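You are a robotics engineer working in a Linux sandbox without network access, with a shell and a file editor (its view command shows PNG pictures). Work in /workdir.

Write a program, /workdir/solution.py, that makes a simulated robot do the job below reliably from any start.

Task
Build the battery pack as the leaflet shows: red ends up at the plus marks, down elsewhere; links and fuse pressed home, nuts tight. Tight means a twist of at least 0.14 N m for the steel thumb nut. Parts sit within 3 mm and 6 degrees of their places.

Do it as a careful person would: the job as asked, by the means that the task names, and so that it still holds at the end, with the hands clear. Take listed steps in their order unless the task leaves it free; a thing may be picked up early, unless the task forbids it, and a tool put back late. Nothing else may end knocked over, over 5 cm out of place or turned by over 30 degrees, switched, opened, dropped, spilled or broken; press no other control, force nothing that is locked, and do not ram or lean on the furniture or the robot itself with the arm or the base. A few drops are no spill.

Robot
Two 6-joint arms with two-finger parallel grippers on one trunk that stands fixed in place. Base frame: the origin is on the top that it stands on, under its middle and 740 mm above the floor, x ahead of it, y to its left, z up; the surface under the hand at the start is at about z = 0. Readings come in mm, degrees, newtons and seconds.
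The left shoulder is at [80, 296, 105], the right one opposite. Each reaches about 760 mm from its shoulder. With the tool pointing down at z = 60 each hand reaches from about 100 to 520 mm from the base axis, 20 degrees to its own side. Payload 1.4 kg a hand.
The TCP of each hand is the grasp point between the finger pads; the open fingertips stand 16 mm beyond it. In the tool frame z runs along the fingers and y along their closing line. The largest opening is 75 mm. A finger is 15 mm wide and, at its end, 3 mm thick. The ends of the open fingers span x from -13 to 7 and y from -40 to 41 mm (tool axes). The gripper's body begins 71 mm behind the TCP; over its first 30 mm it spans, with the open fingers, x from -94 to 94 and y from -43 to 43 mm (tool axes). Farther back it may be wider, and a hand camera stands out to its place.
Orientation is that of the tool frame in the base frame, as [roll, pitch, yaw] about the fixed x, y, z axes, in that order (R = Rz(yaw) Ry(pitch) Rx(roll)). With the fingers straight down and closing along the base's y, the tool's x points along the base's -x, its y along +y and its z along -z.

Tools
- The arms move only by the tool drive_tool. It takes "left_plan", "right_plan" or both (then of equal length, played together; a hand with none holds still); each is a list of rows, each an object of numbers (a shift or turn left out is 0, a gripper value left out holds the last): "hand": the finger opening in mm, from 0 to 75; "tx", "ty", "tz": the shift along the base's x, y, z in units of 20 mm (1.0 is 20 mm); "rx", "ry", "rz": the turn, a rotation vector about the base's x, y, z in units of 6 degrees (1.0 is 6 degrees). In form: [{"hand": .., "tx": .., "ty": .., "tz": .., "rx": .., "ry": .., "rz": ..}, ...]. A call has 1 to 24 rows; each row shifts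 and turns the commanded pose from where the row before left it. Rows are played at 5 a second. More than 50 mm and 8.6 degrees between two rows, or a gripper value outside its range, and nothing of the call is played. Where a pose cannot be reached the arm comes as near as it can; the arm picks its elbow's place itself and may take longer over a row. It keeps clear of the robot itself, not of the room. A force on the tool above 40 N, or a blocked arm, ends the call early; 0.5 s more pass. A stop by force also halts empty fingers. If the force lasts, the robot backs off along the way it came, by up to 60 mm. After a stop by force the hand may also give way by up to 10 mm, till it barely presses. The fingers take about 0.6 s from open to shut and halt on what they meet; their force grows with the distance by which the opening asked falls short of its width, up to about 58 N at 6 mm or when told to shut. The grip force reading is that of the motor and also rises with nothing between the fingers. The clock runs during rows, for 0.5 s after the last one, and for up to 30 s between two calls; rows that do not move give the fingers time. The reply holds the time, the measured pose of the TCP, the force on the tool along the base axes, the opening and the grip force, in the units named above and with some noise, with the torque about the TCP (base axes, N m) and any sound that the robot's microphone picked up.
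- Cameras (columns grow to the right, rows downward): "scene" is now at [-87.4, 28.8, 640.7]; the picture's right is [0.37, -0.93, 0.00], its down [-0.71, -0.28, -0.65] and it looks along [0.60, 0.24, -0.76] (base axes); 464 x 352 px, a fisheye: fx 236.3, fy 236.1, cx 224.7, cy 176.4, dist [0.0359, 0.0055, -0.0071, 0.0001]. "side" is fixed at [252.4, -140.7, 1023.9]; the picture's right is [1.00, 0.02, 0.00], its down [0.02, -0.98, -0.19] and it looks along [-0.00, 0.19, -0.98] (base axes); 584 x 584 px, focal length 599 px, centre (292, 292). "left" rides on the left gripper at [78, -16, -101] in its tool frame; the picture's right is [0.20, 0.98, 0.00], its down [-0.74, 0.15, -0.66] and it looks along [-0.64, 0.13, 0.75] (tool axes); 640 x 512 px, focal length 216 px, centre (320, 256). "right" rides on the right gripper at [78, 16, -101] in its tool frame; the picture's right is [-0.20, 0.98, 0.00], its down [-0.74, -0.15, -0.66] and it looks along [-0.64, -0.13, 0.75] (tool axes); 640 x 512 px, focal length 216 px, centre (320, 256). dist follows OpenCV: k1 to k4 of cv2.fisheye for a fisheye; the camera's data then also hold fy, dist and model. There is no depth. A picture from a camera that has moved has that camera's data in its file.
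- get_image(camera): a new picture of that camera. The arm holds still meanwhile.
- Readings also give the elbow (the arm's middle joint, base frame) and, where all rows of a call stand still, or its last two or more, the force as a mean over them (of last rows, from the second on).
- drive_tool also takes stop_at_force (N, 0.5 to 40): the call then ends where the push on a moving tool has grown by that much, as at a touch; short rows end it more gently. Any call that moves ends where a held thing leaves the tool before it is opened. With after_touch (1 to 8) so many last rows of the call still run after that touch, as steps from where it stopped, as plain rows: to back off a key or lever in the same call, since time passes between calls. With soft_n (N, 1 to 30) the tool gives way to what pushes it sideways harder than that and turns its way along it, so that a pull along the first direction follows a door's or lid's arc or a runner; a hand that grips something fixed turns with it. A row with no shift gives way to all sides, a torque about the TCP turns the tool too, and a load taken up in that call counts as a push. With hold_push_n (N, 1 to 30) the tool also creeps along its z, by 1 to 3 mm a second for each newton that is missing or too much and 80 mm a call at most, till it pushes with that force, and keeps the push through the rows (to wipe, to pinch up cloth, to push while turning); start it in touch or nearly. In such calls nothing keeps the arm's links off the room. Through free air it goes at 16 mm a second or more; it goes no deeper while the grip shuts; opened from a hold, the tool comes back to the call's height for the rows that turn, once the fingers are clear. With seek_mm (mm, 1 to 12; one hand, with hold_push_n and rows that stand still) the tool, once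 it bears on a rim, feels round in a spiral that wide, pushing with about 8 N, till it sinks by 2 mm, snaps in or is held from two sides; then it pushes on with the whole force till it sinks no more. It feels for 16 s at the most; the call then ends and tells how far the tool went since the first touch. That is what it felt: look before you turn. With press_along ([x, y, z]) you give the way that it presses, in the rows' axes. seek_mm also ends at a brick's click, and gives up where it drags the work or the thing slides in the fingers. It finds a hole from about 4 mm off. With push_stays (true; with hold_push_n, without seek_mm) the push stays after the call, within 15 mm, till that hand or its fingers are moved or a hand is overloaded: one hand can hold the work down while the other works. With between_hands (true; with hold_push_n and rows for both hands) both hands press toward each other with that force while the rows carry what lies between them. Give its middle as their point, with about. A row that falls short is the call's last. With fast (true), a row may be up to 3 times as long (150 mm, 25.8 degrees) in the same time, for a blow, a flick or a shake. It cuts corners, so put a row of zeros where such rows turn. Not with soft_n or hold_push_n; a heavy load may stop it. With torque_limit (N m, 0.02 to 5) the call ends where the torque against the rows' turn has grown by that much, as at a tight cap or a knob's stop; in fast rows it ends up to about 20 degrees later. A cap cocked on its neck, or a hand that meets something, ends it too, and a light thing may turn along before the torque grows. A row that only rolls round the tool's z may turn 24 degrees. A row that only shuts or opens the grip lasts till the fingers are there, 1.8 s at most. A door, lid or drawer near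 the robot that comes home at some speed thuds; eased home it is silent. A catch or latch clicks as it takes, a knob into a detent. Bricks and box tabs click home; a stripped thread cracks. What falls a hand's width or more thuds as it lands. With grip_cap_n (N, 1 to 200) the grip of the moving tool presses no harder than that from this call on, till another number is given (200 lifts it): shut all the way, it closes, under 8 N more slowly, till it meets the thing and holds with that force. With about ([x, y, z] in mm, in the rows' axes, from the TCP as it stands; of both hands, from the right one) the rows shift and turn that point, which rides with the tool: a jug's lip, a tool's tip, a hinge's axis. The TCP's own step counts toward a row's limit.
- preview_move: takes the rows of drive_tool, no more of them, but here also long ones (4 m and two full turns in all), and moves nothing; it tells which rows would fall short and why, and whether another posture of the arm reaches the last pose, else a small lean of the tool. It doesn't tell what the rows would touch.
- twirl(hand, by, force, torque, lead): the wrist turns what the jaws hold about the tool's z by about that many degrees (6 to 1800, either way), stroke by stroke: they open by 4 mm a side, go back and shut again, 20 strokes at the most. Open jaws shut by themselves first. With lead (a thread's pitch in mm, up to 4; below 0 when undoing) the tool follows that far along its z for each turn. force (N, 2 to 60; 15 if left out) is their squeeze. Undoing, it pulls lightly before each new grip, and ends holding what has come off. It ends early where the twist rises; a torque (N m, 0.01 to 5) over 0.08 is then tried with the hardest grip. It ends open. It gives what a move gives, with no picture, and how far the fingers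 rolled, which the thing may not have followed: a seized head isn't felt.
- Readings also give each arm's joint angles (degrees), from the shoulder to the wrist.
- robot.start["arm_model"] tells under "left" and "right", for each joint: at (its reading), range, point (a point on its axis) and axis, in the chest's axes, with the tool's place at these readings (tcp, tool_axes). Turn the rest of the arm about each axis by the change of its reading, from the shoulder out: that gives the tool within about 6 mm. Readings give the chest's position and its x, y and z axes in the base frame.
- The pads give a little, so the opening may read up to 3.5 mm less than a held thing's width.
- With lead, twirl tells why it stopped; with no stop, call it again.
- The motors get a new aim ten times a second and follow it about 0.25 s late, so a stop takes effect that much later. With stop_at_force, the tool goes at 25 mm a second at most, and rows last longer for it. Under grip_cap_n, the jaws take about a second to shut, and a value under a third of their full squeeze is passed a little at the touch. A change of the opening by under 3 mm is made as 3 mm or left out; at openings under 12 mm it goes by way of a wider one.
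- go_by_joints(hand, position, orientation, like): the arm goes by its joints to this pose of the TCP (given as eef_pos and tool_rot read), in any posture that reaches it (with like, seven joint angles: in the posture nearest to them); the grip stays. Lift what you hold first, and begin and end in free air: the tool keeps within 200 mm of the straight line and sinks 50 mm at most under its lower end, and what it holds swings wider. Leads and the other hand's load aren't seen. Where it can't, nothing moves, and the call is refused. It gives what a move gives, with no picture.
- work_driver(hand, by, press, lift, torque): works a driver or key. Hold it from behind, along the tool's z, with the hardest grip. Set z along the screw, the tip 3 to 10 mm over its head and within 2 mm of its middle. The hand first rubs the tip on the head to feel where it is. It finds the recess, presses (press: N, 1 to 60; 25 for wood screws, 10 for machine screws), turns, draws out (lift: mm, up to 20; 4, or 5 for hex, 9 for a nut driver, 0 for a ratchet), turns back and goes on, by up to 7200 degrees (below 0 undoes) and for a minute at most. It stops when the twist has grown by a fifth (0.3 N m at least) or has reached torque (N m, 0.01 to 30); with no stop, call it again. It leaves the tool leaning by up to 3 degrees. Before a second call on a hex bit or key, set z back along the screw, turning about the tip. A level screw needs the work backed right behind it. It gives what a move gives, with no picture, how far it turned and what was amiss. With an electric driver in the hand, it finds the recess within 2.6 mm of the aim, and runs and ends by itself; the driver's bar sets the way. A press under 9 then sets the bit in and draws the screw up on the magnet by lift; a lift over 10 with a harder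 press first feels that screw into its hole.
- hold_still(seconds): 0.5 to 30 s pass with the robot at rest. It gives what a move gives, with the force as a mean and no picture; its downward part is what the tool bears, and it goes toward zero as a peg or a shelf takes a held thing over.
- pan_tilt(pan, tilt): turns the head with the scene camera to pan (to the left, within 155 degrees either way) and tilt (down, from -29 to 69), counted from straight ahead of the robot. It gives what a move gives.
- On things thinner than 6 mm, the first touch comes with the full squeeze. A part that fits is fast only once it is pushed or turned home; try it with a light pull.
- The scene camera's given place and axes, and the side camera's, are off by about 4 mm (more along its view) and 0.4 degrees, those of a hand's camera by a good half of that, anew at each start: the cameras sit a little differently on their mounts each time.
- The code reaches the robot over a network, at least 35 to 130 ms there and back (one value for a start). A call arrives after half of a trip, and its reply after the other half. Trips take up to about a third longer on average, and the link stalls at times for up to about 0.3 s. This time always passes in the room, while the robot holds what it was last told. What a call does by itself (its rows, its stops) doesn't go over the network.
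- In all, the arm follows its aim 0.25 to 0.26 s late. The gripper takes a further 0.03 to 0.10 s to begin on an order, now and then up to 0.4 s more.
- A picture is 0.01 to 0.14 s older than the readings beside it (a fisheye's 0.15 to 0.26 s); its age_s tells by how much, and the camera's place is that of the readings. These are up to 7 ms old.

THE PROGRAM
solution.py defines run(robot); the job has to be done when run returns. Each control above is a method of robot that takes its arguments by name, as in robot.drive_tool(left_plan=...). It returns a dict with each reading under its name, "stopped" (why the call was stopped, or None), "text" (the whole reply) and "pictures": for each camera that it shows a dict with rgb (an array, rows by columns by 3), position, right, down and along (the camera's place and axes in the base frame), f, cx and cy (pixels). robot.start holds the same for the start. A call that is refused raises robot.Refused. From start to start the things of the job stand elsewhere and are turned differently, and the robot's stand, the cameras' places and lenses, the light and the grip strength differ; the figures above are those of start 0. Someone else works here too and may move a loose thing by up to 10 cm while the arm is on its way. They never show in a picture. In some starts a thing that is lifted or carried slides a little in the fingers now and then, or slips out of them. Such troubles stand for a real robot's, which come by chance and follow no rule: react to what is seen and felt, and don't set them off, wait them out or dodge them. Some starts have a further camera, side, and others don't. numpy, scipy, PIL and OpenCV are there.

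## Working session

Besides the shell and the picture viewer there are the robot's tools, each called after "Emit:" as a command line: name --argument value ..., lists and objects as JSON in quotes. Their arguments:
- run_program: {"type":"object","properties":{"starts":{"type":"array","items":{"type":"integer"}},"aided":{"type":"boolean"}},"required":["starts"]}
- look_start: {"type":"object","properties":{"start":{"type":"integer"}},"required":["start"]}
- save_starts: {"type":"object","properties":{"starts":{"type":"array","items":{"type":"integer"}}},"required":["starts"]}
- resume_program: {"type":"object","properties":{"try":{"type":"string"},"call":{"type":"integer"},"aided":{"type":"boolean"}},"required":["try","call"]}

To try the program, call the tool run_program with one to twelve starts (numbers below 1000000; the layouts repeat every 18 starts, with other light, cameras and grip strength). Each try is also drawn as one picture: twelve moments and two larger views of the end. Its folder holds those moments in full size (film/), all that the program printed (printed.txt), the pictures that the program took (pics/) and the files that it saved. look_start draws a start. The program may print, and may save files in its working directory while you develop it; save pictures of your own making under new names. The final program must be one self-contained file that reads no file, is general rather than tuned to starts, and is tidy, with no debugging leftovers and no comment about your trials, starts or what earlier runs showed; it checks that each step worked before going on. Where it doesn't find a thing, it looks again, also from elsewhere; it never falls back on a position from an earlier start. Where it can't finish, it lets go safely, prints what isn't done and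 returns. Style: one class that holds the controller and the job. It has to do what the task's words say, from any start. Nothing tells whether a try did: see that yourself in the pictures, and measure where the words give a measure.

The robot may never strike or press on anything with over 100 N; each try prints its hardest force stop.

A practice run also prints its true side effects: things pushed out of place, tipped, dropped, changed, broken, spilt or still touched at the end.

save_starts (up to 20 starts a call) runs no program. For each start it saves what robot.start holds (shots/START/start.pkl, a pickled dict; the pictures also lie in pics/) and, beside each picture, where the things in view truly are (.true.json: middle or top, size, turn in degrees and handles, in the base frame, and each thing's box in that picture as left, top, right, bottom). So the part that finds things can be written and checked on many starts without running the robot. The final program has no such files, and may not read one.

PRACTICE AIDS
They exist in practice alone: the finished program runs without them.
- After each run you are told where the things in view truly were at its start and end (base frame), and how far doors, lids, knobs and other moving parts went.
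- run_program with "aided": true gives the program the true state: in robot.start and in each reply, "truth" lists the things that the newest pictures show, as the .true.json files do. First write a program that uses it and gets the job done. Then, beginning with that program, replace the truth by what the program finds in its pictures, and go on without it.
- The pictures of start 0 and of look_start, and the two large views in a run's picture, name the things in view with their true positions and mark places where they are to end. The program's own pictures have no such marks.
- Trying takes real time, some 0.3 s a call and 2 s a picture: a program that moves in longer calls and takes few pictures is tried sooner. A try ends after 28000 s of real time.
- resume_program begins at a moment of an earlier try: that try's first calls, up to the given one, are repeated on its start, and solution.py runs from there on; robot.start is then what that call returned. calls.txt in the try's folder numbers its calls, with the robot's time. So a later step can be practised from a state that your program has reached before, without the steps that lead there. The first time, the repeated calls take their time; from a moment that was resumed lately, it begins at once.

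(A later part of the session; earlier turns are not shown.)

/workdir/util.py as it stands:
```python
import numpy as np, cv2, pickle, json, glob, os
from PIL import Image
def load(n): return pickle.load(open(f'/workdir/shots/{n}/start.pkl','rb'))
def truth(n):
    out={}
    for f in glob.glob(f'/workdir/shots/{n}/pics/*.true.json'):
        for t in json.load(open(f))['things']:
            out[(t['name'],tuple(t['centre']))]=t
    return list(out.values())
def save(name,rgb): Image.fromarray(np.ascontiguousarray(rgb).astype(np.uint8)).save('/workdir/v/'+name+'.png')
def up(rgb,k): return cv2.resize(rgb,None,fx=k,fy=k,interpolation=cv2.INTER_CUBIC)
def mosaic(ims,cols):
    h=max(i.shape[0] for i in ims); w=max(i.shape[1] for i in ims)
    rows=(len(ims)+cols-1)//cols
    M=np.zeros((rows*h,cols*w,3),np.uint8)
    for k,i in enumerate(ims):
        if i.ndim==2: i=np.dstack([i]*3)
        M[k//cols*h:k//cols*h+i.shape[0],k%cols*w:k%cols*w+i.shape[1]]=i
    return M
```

View /workdir/v/sides0.png

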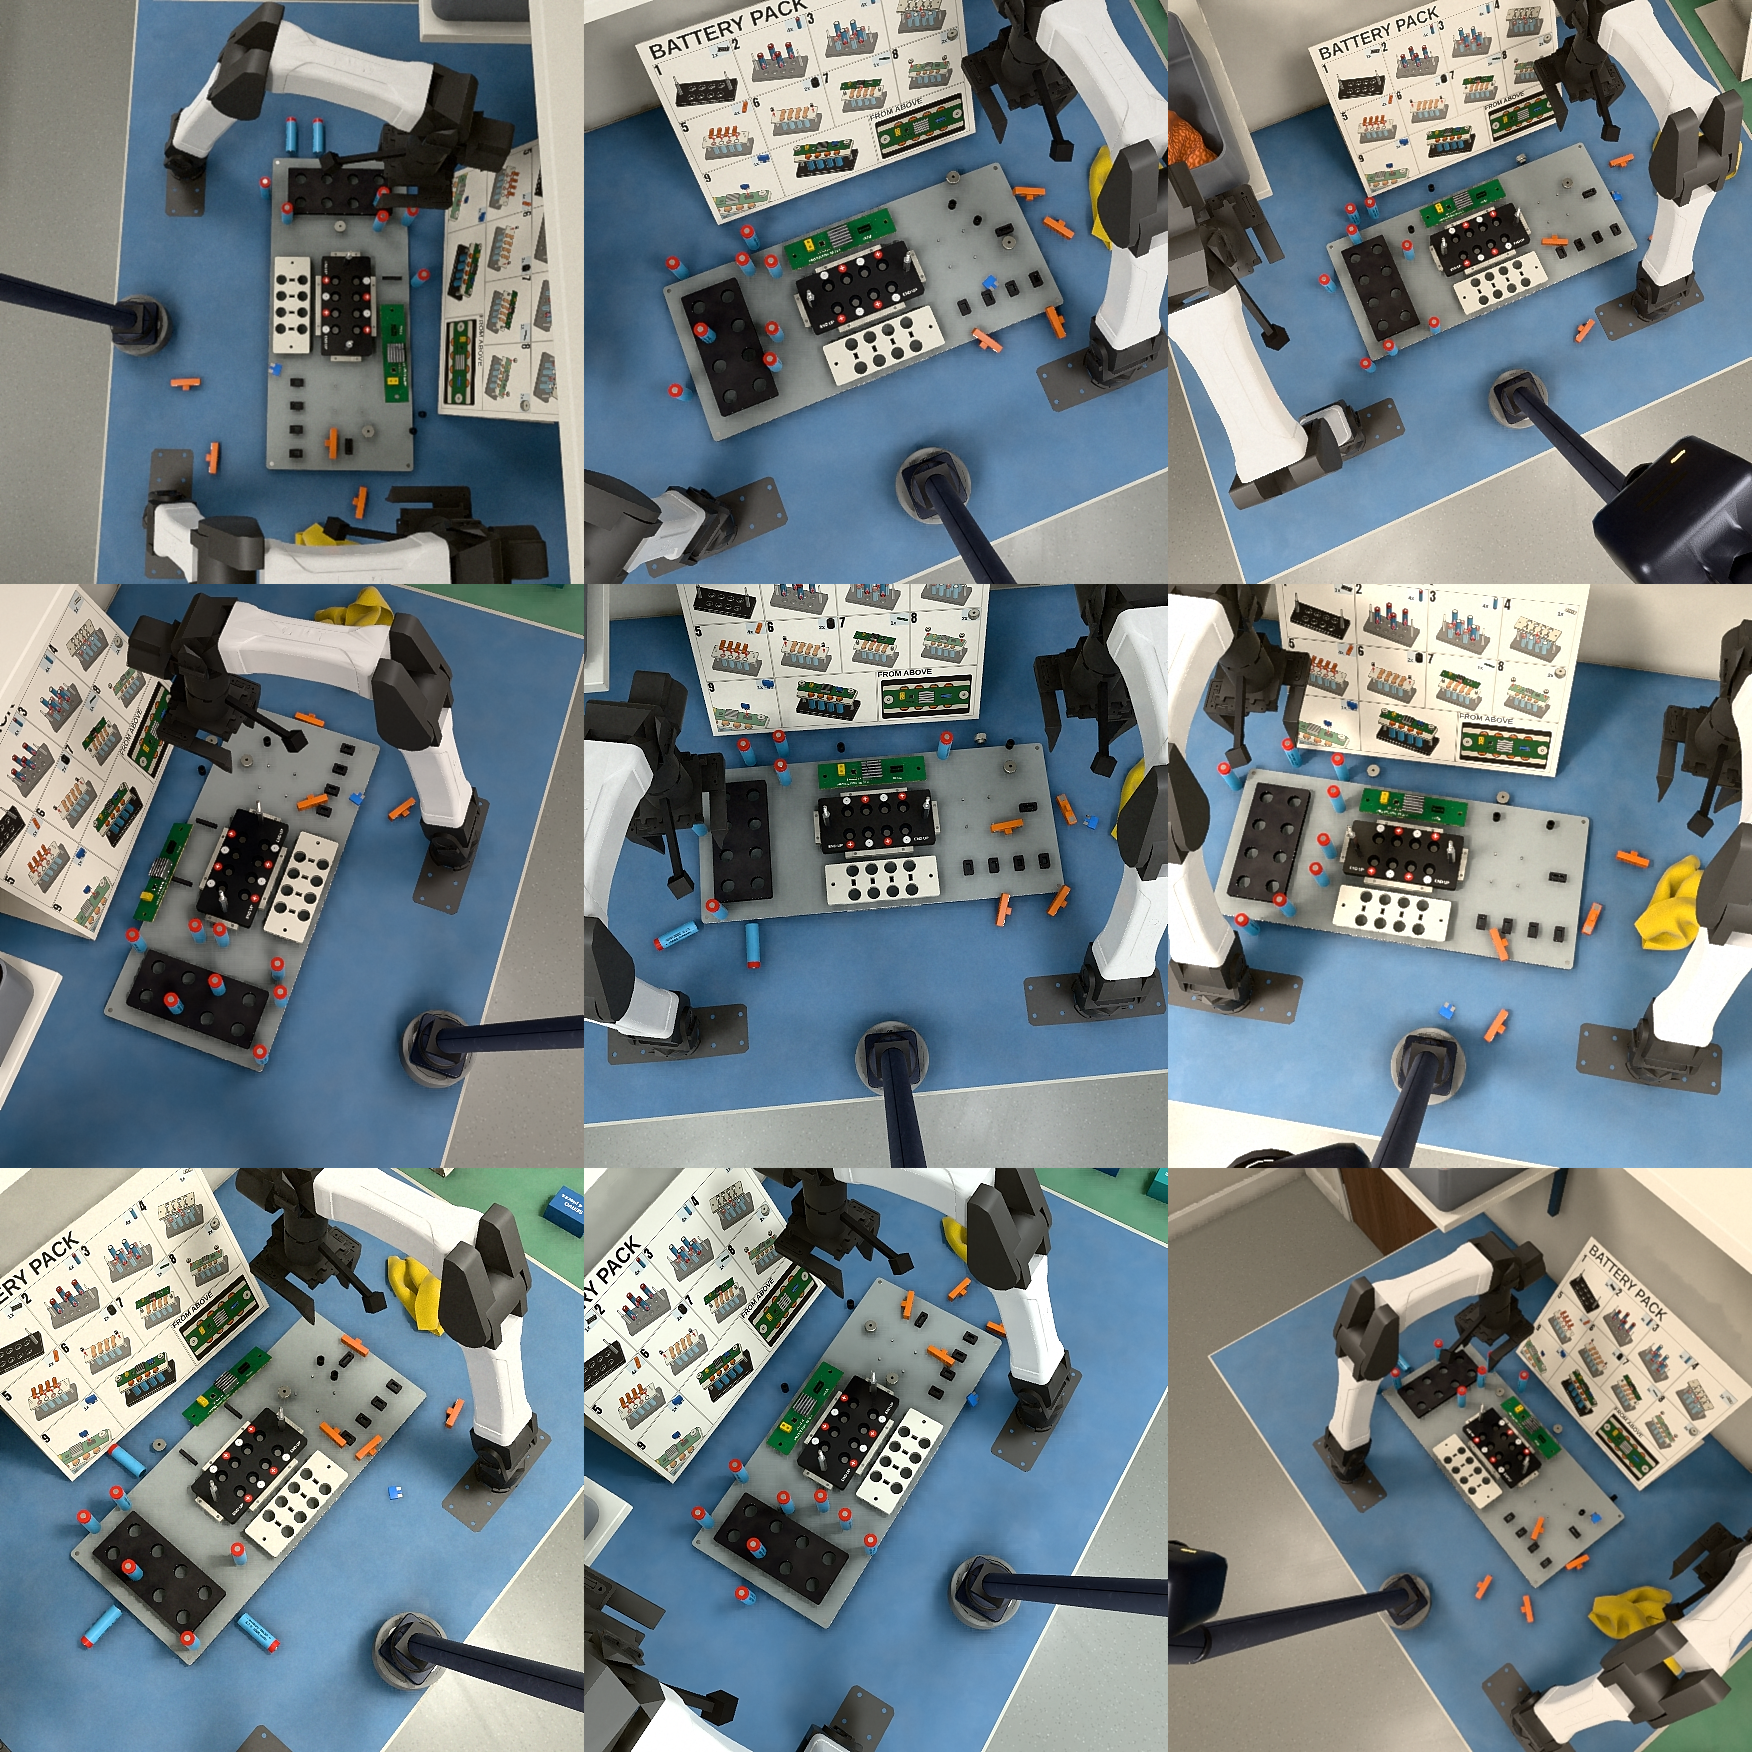

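View /workdir/v/a.png

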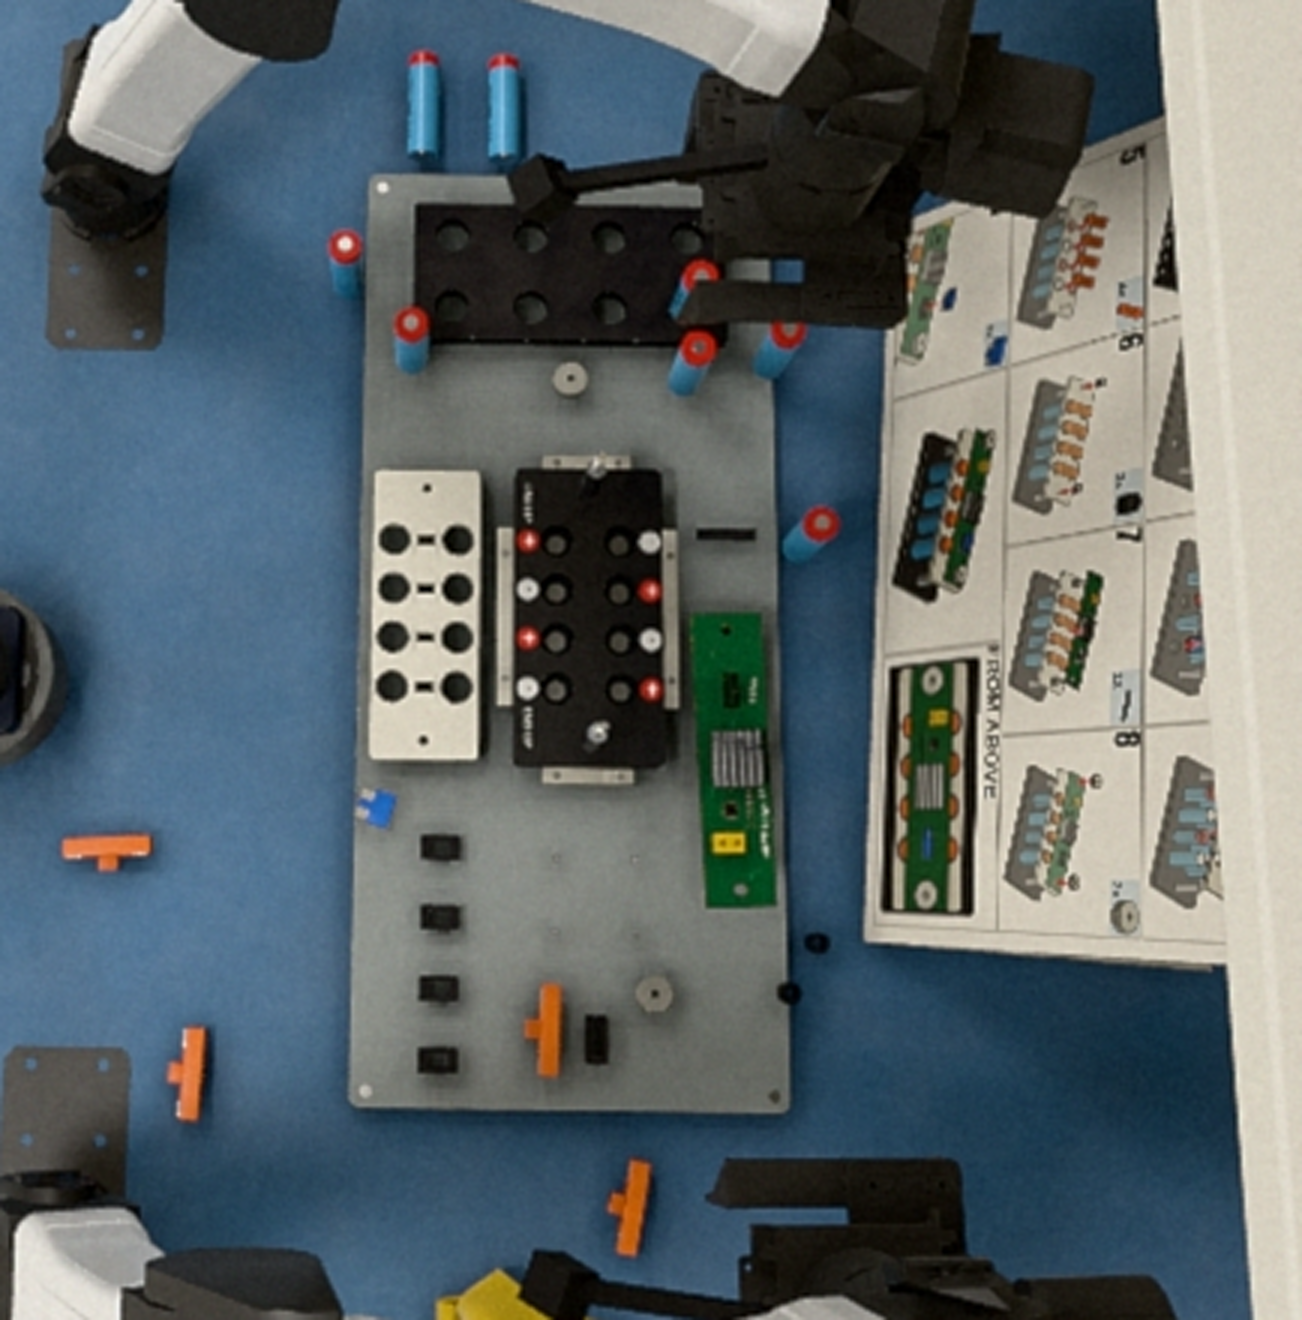

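View /workdir/v/b.png

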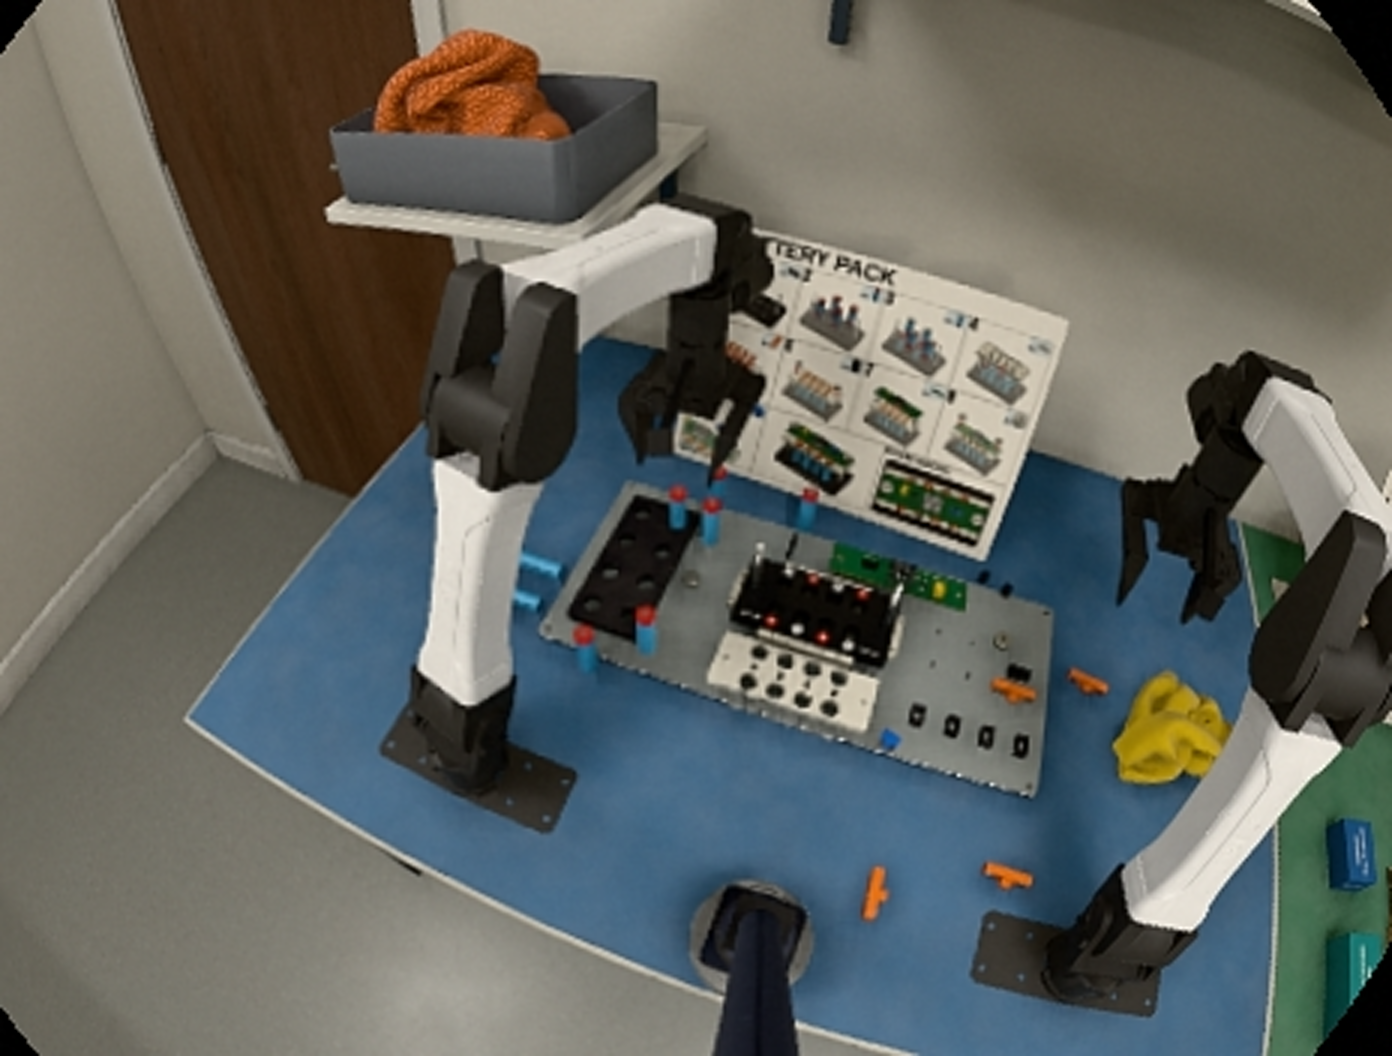

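View /workdir/v/sides1.png

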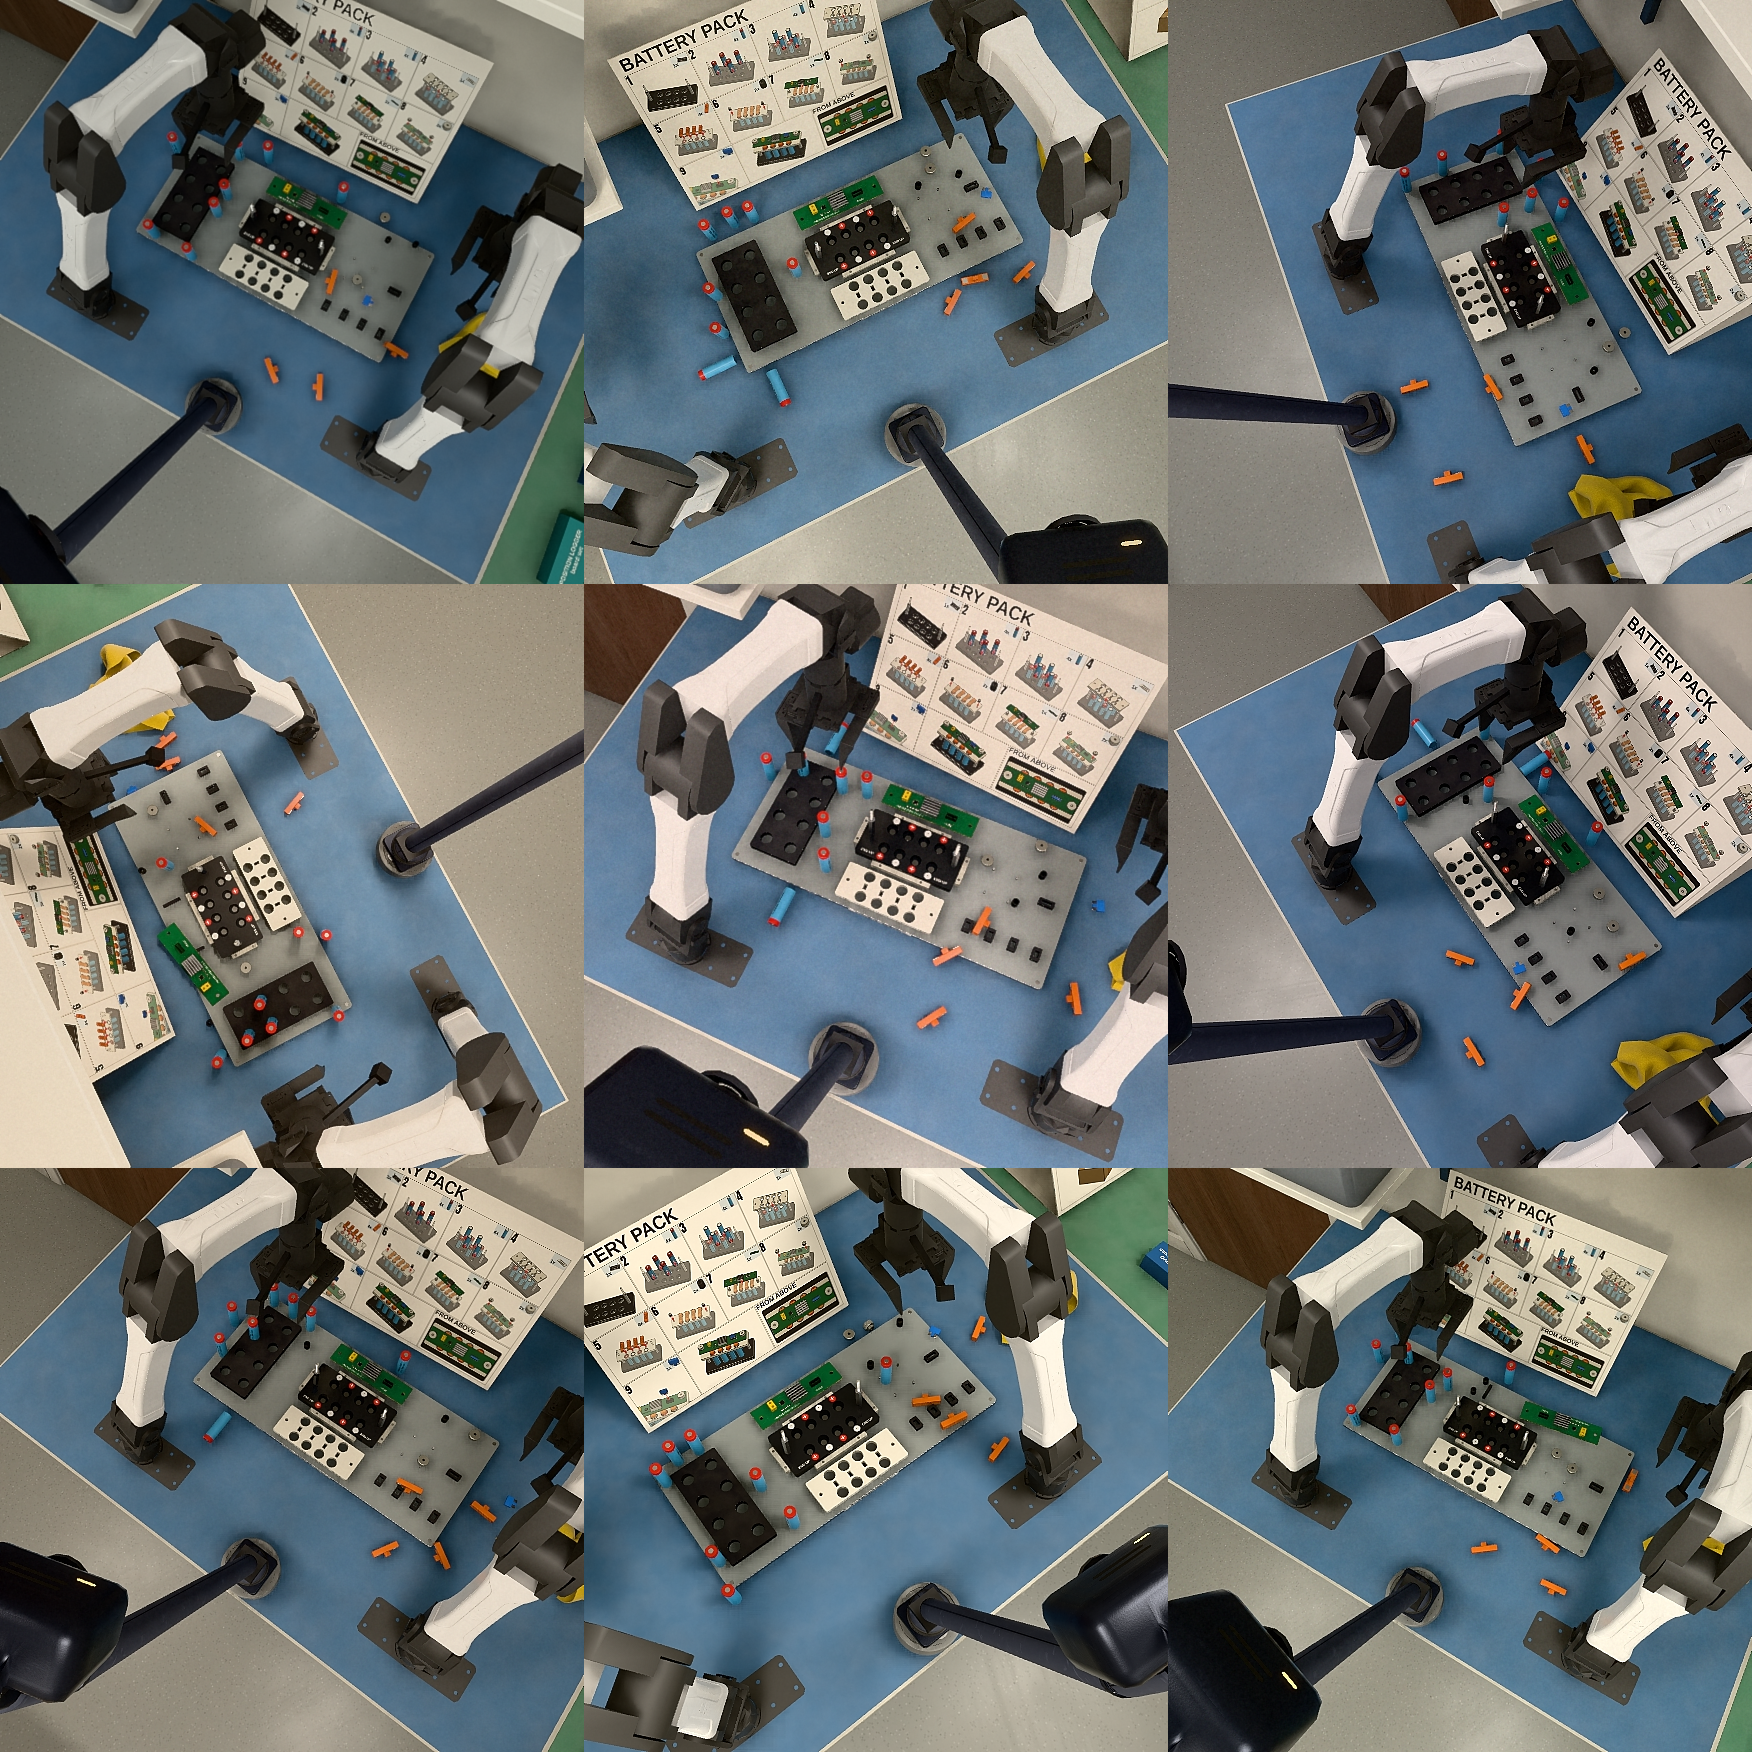

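```bash
cd /workdir; python3 -c "
from util import *
import collections
names=collections.defaultdict(list)
for n in range(18):
    for t in truth(n): names[t['name']].append((n,t))
for k,v in names.items():
    print('==',k,len(v),v[0][1]['size'], set(kk for _,t in v for kk in t))
    by=collections.defaultdict(list)
    for n,t in v: by[n].append(t)
    for n,ts in by.items():
        print(' ',n,' '.join('(%d,%d,%d y%d t%d)'%(*t['centre'],t['yaw'],t.get('tilt',-1)) for t in ts))
"
```

```text
== light blue lithium cell 143 [18.0, 18.0, 65.0] {'yaw', 'size', 'foot_top_z', 'tilt', 'box', 'centre', 'name'}
  0 (248,354,9 y0 t90) (297,353,9 y0 t90) (205,243,33 y61 t0) (243,194,43 y-179 t0) (452,193,43 y124 t0) (402,182,43 y166 t0) (469,86,33 y169 t0) (404,223,43 y-90 t0)
  1 (274,126,43 y48 t0) (416,225,33 y57 t0) (244,277,33 y98 t0) (235,143,43 y-4 t0) (308,217,43 y-90 t0) (421,112,33 y-39 t0) (382,131,43 y67 t0) (364,95,43 y-178 t0)
  2 (157,216,33 y-172 t0) (324,229,33 y-121 t0) (168,168,43 y29 t0) (174,82,43 y89 t0) (431,139,33 y-92 t0) (321,72,43 y80 t0) (388,151,43 y17 t0) (428,102,33 y-71 t0)
  3 (224,8,43 y-4 t0) (312,23,43 y38 t0) (222,91,43 y-134 t0) (241,-27,43 y45 t0) (358,67,43 y-90 t0) (333,-46,43 y89 t0) (367,-40,43 y41 t0) (443,2,43 y-172 t0)
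  4 (227,229,43 y35 t0) (175,186,9 y-90 t90) (201,297,9 y23 t90) (358,255,43 y172 t0) (469,177,33 y-169 t0) (427,123,43 y-159 t0) (448,-123,43 y-46 t0) (478,124,33 y174 t0)
  5 (238,202,43 y165 t0) (185,241,43 y-123 t0) (151,290,33 y13 t0) (374,376,33 y-177 t0) (283,201,43 y-141 t0) (429,291,33 y-80 t0) (359,203,43 y-174 t0) (416,211,33 y120 t0)
  6 (262,54,43 y93 t0) (232,184,43 y123 t0) (346,251,9 y180 t90) (173,114,9 y90 t90) (445,104,43 y-55 t0) (454,158,43 y21 t0) (357,167,43 y-177 t0) (494,53,9 y92 t90)
  7 (286,180,33 y-74 t0) (266,10,43 y2 t0) (172,28,43 y-132 t0) (222,15,43 y-90 t0) (308,117,43 y-90 t0) (400,120,43 y99 t0) (396,35,43 y-169 t0) (310,39,43 y-10 t0)
  8 (213,421,33 y126 t0) (254,397,43 y-60 t0) (298,454,9 y-1 t90) (372,402,43 y-137 t0) (407,290,43 y2 t0) (448,308,43 y157 t0) (342,276,43 y173 t0) (476,231,33 y-107 t0)
  9 (324,184,43 y-159 t0) (228,269,43 y147 t0) (404,326,33 y-72 t0) (224,183,43 y110 t0) (477,154,33 y45 t0) (365,185,43 y-102 t0) (450,206,43 y-14 t0) (472,-14,33 y136 t0)
  10 (170,172,9 y90 t90) (247,253,9 y-180 t90) (363,204,43 y56 t0) (299,221,33 y-130 t0) (472,89,33 y77 t0) (341,61,43 y-167 t0) (478,125,33 y-31 t0) (474,170,33 y-55 t0)
  11 (426,407,43 y-132 t0) (467,409,33 y-59 t0) (223,398,43 y-31 t0) (301,405,43 y89 t0) (423,267,43 y-152 t0) (471,231,33 y62 t0) (470,323,33 y-23 t0) (363,259,43 y42 t0)
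  12 (246,202,43 y-46 t0) (242,44,43 y83 t0) (468,178,33 y167 t0) (201,71,33 y135 t0) (358,167,43 y-90 t0) (358,123,43 y-90 t0) (404,167,43 y-90 t0) (400,-173,43 y-178 t0)
  13 (172,192,9 y90 t90) (262,156,43 y3 t0) (382,321,33 y94 t0) (318,184,43 y127 t0) (404,193,43 y81 t0) (495,248,9 y-90 t90) (404,267,43 y-90 t0) (413,151,43 y95 t0)
  14 (220,320,43 y168 t0) (349,455,9 y-180 t90) (443,383,43 y-177 t0) (370,266,43 y68 t0) (478,94,33 y79 t0) (470,230,33 y28 t0) (487,278,15 y97 t80)
  15 (170,212,9 y-90 t90) (296,297,43 y-80 t0) (443,283,43 y-126 t0) (366,324,33 y139 t0) (358,267,43 y-90 t0) (473,2,33 y-73 t0) (444,237,43 y81 t0) (441,193,43 y-140 t0)
  16 (262,198,43 y98 t0) (425,197,43 y-177 t0) (243,72,43 y176 t0) (202,210,33 y52 t0) (326,79,43 y131 t0) (361,-201,43 y-13 t0) (446,162,43 y-23 t0) (442,125,43 y73 t0)
  17 (233,285,43 y-26 t0) (239,191,43 y106 t0) (384,329,33 y5 t0) (456,324,33 y-168 t0) (404,267,43 y-71 t0) (354,182,43 y79 t0) (395,166,43 y-4 t0) (477,67,33 y114 t0)
== white cell holder 18 [164.0, 60.0, 8.0] {'yaw', 'size', 'foot_top_z', 'tilt', 'box', 'centre', 'name'}
  0 (253,40,22 y-90 t0)
  1 (203,-10,22 y-90 t0)
  2 (203,-60,22 y-90 t0)
  3 (253,-160,22 y-90 t0)
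  4 (253,-10,22 y-90 t0)
  5 (203,90,22 y-90 t0)
  6 (253,-60,22 y-90 t0)
  7 (203,-110,22 y-90 t0)
  8 (253,140,22 y-90 t0)
  9 (253,40,22 y-90 t0)
  10 (253,-60,22 y-90 t0)
  11 (253,140,22 y-90 t0)
  12 (253,-60,22 y-90 t0)
  13 (253,40,22 y-90 t0)
  14 (253,140,22 y-90 t0)
  15 (253,40,22 y-90 t0)
  16 (253,-60,22 y-90 t0)
  17 (253,40,22 y-90 t0)
== black spacer 36 [11.0, 11.0, 14.0] {'yaw', 'size', 'foot_top_z', 'tilt', 'box', 'centre', 'name'}
  0 (472,-139,7 y28 t0) (454,-166,17 y-126 t0)
  1 (364,-185,17 y-90 t0) (327,-210,17 y-135 t0)
  2 (433,-19,7 y-38 t0) (366,50,17 y-167 t0)
  3 (468,-295,7 y-77 t0) (387,-373,17 y79 t0)
  4 (476,34,7 y-177 t0) (453,-228,17 y126 t0)
  5 (380,-38,17 y179 t0) (380,-121,17 y62 t0)
  6 (378,-263,17 y114 t0) (345,-257,17 y88 t0)
  7 (417,-310,7 y-151 t0) (426,-125,7 y38 t0)
  8 (387,-70,17 y-176 t0) (464,-85,6 y-89 t90)
  9 (452,-186,17 y-57 t0) (435,-135,17 y33 t0)
  10 (392,-205,17 y-138 t0) (380,-282,17 y-34 t0)
  11 (392,-65,17 y76 t0) (427,15,17 y-178 t0)
  12 (461,117,7 y-138 t0) (447,-187,17 y97 t0)
  13 (329,-146,17 y-24 t0) (392,-171,17 y-5 t0)
  14 (340,-23,17 y127 t0) (333,284,17 y0 t0)
  15 (431,-122,17 y49 t0) (403,174,17 y-131 t0)
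  16 (398,-196,17 y-135 t0) (436,-290,17 y103 t0)
  17 (444,104,17 y180 t0) (411,115,17 y-133 t0)
== protection board 18 [164.0, 40.0, 14.0] {'yaw', 'size', 'foot_top_z', 'tilt', 'box', 'centre', 'name'}
  0 (426,-39,23 y93 t4)
  1 (375,-10,25 y-90 t0)
  2 (375,-60,25 y-90 t0)
  3 (460,-117,16 y-89 t29)
  4 (425,-10,25 y-90 t0)
  5 (375,90,25 y-90 t0)
  6 (465,-138,14 y-94 t17)
  7 (375,-110,25 y-90 t0)
  8 (425,140,25 y-90 t0)
  9 (425,40,25 y-90 t0)
  10 (425,-60,25 y-90 t0)
  11 (425,140,25 y-90 t0)
  12 (439,10,24 y-79 t5)
  13 (425,40,25 y-90 t0)
  14 (425,140,25 y-90 t0)
  15 (425,40,25 y-90 t0)
  16 (425,-60,25 y-90 t0)
  17 (437,-73,22 y100 t3)
== orange link 71 [13.0, 48.0, 18.0] {'yaw', 'size', 'foot_top_z', 'tilt', 'centre', 'name'}
  0 (320,-187,17 y177 t90) (365,-279,7 y170 t90) (78,-96,7 y-86 t90) (126,-213,7 y177 t90)
  1 (155,-148,13 y-180 t79) (338,-300,12 y-110 t90) (276,-323,7 y-56 t90) (145,-258,12 y-177 t90)
  2 (66,-164,7 y28 t90) (334,-383,7 y177 t90) (239,-188,17 y-24 t90)
  3 (287,-299,17 y-51 t90) (338,-440,7 y-93 t90) (149,-334,7 y148 t90) (217,-532,7 y-130 t90)
  4 (194,-186,12 y180 t86) (343,-302,9 y-75 t180) (318,-205,17 y-174 t90) (200,-269,12 y180 t80)
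  5 (352,-252,7 y-10 t90) (68,-86,7 y-114 t90) (185,-73,17 y-69 t90) (246,-200,9 y-105 t180)
  6 (354,-323,17 y-86 t90) (225,-197,17 y172 t90) (283,-182,17 y-94 t90) (169,-331,7 y13 t90)
  7 (333,-353,17 y22 t90) (238,-303,17 y-95 t90) (271,-429,7 y168 t90) (178,-400,7 y-86 t90)
  8 (295,-45,17 y-60 t90) (314,-143,7 y-101 t90) (136,-64,7 y112 t90) (177,-148,7 y151 t90)
  9 (109,-61,7 y-40 t90) (121,-148,7 y116 t90) (307,-75,17 y102 t90) (247,-244,13 y-90 t90)
  10 (176,-161,7 y36 t90) (295,-245,17 y15 t90) (193,-217,9 y166 t180) (163,-303,7 y-162 t90)
  11 (96,33,7 y84 t90) (216,-25,17 y-175 t90) (324,-178,7 y1 t90) (93,-130,7 y81 t90)
  12 (138,-170,7 y114 t90) (309,-207,17 y24 t90) (317,-346,7 y83 t90) (303,-393,7 y-77 t90)
  13 (208,-77,14 y180 t102) (279,-112,17 y-96 t90) (107,-96,7 y-124 t90) (223,-278,7 y116 t90)
  14 (158,40,7 y-144 t90) (393,-116,17 y84 t90) (206,-62,14 y-180 t83) (92,-95,7 y179 t90)
  15 (164,-170,7 y-120 t90) (329,-271,7 y-5 t90) (280,-140,17 y-173 t90) (211,-249,12 y-116 t91)
  16 (232,-244,17 y-7 t90) (343,-400,7 y-149 t90) (288,-230,17 y-28 t90) (149,-271,7 y15 t90)
  17 (399,-244,9 y-89 t180) (141,-61,7 y37 t90) (202,-159,7 y178 t90) (137,-205,7 y-175 t90)
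== steel thumb nut 2 [19.0, 19.0, 14.0] {'yaw', 'size', 'foot_top_z', 'tilt', 'box', 'centre', 'name'}
  2 (332,-260,17 y150 t0)
  14 (420,3,17 y167 t0)
```

```bash
cd /workdir; cat > kin.py <<'E'
import numpy as np, cv2
from scipy.spatial.transform import Rotation as Rot
def rv(v): return Rot.from_rotvec(v).as_matrix()
def Rx(a): return rv([np.radians(a),0,0])
def Ry(a): return rv([0,np.radians(a),0])
def Rz(a): return rv([0,0,np.radians(a)])
DOWN=np.diag([-1.,1,-1])
E
cat > solution.py <<'E'
import numpy as np, cv2, pickle, time, os
from scipy.spatial.transform import Rotation as Rot
def rv(v): return Rot.from_rotvec(v).as_matrix()
def Rx(a): return rv([np.radians(a),0,0])
def Ry(a): return rv([0,np.radians(a),0])
def Rz(a): return rv([0,0,np.radians(a)])
DOWN=np.diag([-1.,1,-1])
class X:
    def __init__(s,robot):
        s.r=robot; s.last=robot.start; s.log=[]
    def pose(s,h):
        return np.array(s.last[h+'_eef_pos']), Rot.from_euler('xyz',s.last[h+'_tool_rot'],degrees=True).as_matrix()
    def drive(s,**k):
        t=time.time(); s.last=s.r.drive_tool(**k); s.log.append(('drive',k,{a:b for a,b in s.last.items() if a!='pictures'}))
        print('drive %.1fs'%(time.time()-t), s.last['time'], s.last['stopped'], list(s.last.get('pictures',{})))
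    def go(s,h,p,R,hand=None):
        p0,R0=s.pose(h); d=np.array(p)-p0; w=Rot.from_matrix(R@R0.T).as_rotvec(degrees=True)
        n=int(max(np.linalg.norm(d)/30,np.linalg.norm(w)/7,1))+1
        row=dict(zip(['tx','ty','tz','rx','ry','rz'],map(float,[*(d/n/20),*(w/n/6)])))
        if hand is not None: row['hand']=hand
        s.drive(**{h+'_plan':[row]*n})
        p1,R1=s.pose(h); print(' want',np.round(p,1),'err',np.round(p1-p,1),np.round(Rot.from_matrix(R1@R.T).as_rotvec(degrees=True),1),s.last[h+'_joint angles'],s.last[h+'_ft_force'])
    def pic(s,c):
        t=time.time(); s.last=s.r.get_image(camera=c); s.log.append(('pic',c,s.last)); print('pic %.1fs'%(time.time()-t),s.last['time'])
def run(robot):
    x=X(robot); print(os.getcwd(), os.path.exists('/workdir/kin.py'), [a for a in dir(robot) if not a.startswith('_')])
    x.drive(left_plan=[{}]*3); print(x.last['text'])
    x.go('left',[300,300,200],DOWN)
    x.drive(left_plan=[{}]*3); print(x.last['text'])
    x.go('right',[330,-300,220],DOWN)
    for y,z,xx in [(110,210,490),(90,130,450),(0,130,450),(0,210,490)]:
        x.go('left',[xx,y,z+60],Ry(-30)@DOWN); x.pic('left')
    print(x.last['text'], x.last.get('truth'))
    x.go('left',[380,0,130],DOWN); x.pic('left')
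    x.go('left',[280,0,100],DOWN); x.pic('left')
    x.go('left',[300,200,200],DOWN)
    x.go('right',[430,-200,90],DOWN); x.pic('right')
    x.go('right',[300,-200,70],DOWN); x.pic('right')
    x.go('right',[220,-150,70],DOWN); x.pic('right')
    pickle.dump(x.log,open('log.pkl','wb'))
E
```

```text
(no output)
```

Emit:
run_program --starts '[1]' --aided true

```text
start 1: the program crashed; ended at 6 s after 6 calls; force stops 0; side effects: none; picture: runs/002_start1/film.png
truly, at the start (base frame, mm): light blue lithium cell middle [274.0, 126.0, 43.0], turned 48.0 degrees; light blue lithium cell middle [416.0, 225.0, 33.0], turned 57.0 degrees; light blue lithium cell middle [244.0, 277.0, 33.0], turned 98.0 degrees; light blue lithium cell middle [235.0, 143.0, 43.0], turned -4.0 degrees; light blue lithium cell middle [308.0, 217.0, 43.0], turned -90.0 degrees; light blue lithium cell middle [421.0, 112.0, 33.0], turned -39.0 degrees; light blue lithium cell middle [382.0, 131.0, 43.0], turned 67.0 degrees; light blue lithium cell middle [364.0, 95.0, 43.0], turned -178.0 degrees; white cell holder middle [203.0, -10.0, 22.0], turned -90.0 degrees; black spacer middle [364.0, -185.0, 17.0], turned -90.0 degrees; black spacer middle [327.0, -210.0, 17.0], turned -135.0 degrees; protection board middle [375.0, -10.0, 25.0], turned -90.0 degrees; orange link middle [155.0, -148.0, 13.0], turned -180.0 degrees; orange link middle [338.0, -300.0, 12.0], turned -110.0 degrees; orange link middle [276.0, -323.0, 7.0], turned -56.0 degrees; orange link middle [145.0, -258.0, 12.0], turned -177.0 degrees
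truly, at the end (base frame, mm): light blue lithium cell middle [274.0, 126.0, 43.0], turned 48.0 degrees; light blue lithium cell middle [416.0, 225.0, 33.0], turned 57.0 degrees; light blue lithium cell middle [244.0, 277.0, 33.0], turned 98.0 degrees; light blue lithium cell middle [235.0, 143.0, 43.0], turned -4.0 degrees; light blue lithium cell middle [308.0, 217.0, 43.0], turned -90.0 degrees; light blue lithium cell middle [421.0, 112.0, 33.0], turned -39.0 degrees; light blue lithium cell middle [382.0, 131.0, 43.0], turned 67.0 degrees; light blue lithium cell middle [364.0, 95.0, 43.0], turned -178.0 degrees; white cell holder middle [203.0, -10.0, 22.0], turned -90.0 degrees; black spacer middle [364.0, -185.0, 17.0], turned -90.0 degrees; black spacer middle [327.0, -210.0, 17.0], turned -135.0 degrees; protection board middle [375.0, -10.0, 25.0], turned -90.0 degrees; orange link middle [155.0, -148.0, 13.0], turned -180.0 degrees; orange link middle [338.0, -300.0, 12.0], turned -110.0 degrees; orange link middle [276.0, -323.0, 7.0], turned -56.0 degrees; orange link middle [145.0, -258.0, 12.0], turned -177.0 degrees
.0
right_joint angles: [0.2, 24.8, 0.0, 72.8, 82.2, 89.8, 0.6]
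right_elbow: [190.9, -299.0, 345.1]
left joints allow a turn about the tool's z of: [80.0, -160.0]
chest position: [-0.1, -0.0, 105.1]
chest axes: [[1.0, 0.0, 0.0], [0.0, 1.0, 0.0], [0.0, 0.0, 1.0]]
head pan, tilt: [11.8, 68.5]
drive 0.9s 2.5 stopped in row 4 (left hand): the arm was blocked; the commanded pose is now the measured one []
 want [300 300 200] err [-55.7 124.3 -60.9] [-1.2  2.   0.3] [-28.7, -0.5, 0.0, 102.2, 80.6, 90.0, -28.3] [3.0, 1.0, 0.9]
drive 1.0s 3.7 None []
time: 3.7
left_eef_pos: [244.2, 424.4, 139.1]
left_tool_rot: [-178.9, -2.0, -179.6]
left_ft_force: [3.2, 1.5, 1.4]
left_mean force: [2.8, 1.11, 0.63]
left_torque: [-0.06, 0.11, 0.04]
left_width: 75.0
left_finger_force: 0.0
left_joint angles: [-28.7, -0.5, 0.0, 102.2, 80.6, 90.0, -28.3]
left_elbow: [75.9, 309.1, 369.1]
right_eef_pos: [398.1, -297.8, 131.4]
right_tool_rot: [179.8, 0.1, 179.6]
right_ft_force: [-0.2, 0.0, -0.4]
right_mean force: [0.16, 0.01, 0.13]
right_torque: [0.01, -0.01, -0.02]
right_width: 75.0
right_finger_force: 0.1
right_joint angles: [0.2, 24.8, 0.0, 72.8, 82.2, 89.8, 0.6]
right_elbow: [190.9, -299.0, 345.1]
left joints allow a turn about the tool's z of: [90.0, -160.0]
chest position: [-0.1, -0.0, 105.1]
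chest axes: [[1.0, 0.0, 0.0], [0.0, 1.0, 0.0], [0.0, 0.0, 1.0]]
head pan, tilt: [11.8, 68.5]
stops so far: 1
drive 0.9s 4.8 None []
 want [ 330 -300  220] err [ 40.6   0.4 -53.6] [ 0.2 -0.5 -0.4] [-0.1, 18.9, 0.0, 72.9, 87.7, 89.8, 0.3] [5.5, -0.3, 2.6]
drive 0.9s 5.8 stopped in row 2 (left hand): the arm was blocked; the commanded pose is now the measured one []
 want [490 110 270] err [-246.9  304.2 -128.6] [-2.2 33.3 -0. ] [-27.1, -0.4, 0.0, 102.0, 82.3, 89.6, -26.5] [2.3, 1.2, 0.0]
Traceback (most recent call last):
  File "solution.py", line 32, in run
    x.go('left',[xx,y,z+60],Ry(-30)@DOWN); x.pic('left')
                                           ~~~~~^^^^^^^^
  File "solution.py", line 24, in pic
    t=time.time(); s.last=s.r.get_image(camera=c); s.log.append(('pic',c,s.last)); print('pic %.1fs'%(time.time()-t),s.last['time'])
                                                                                                                     ~~~~~~^^^^^^^^
KeyError: 'time'
```

```bash
cd /workdir; ls -R runs/002_start1; head -12 runs/002_start1/printed.txt; cat runs/002_start1/calls.txt | cut -c1-250
```

```text
runs/002_start1:
calls.txt
film
film.png
pics
printed.txt
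solution.py

runs/002_start1/film:
00_0s.png
01_0s.png
02_0s.png
03_6s.png
04_6s.png
05_6s.png
06_6s.png
07_6s.png
08_6s.png
09_6s.png
10_6s.png
11_6s.png

runs/002_start1/pics:
000_left.json
000_left.png
000_right.json
000_right.png
000_scene.json
000_scene.png
000_side.json
000_side.png
007_left.json
007_left.png
/workdir/runs/002_start1 True ['Refused', 'start']
drive 0.9s 1.2 None []
time: 1.2
left_eef_pos: [237.9, 462.2, 126.1]
left_tool_rot: [179.7, 0.0, -179.7]
left_ft_force: [-0.9, -0.2, -0.2]
left_mean force: [-0.09, 0.13, -0.2]
left_torque: [0.01, -0.01, 0.0]
left_width: 75.0
left_finger_force: 0.1
left_joint angles: [-36.1, 0.5, 0.0, 103.9, 75.5, 90.2, -35.8]
left_elbow: [78.1, 313.0, 369.0]
1 1.2 s drive_tool
2 2.5 s drive_tool
3 3.7 s drive_tool
4 4.8 s drive_tool
5 5.8 s drive_tool
6 6.0 s get_image
```

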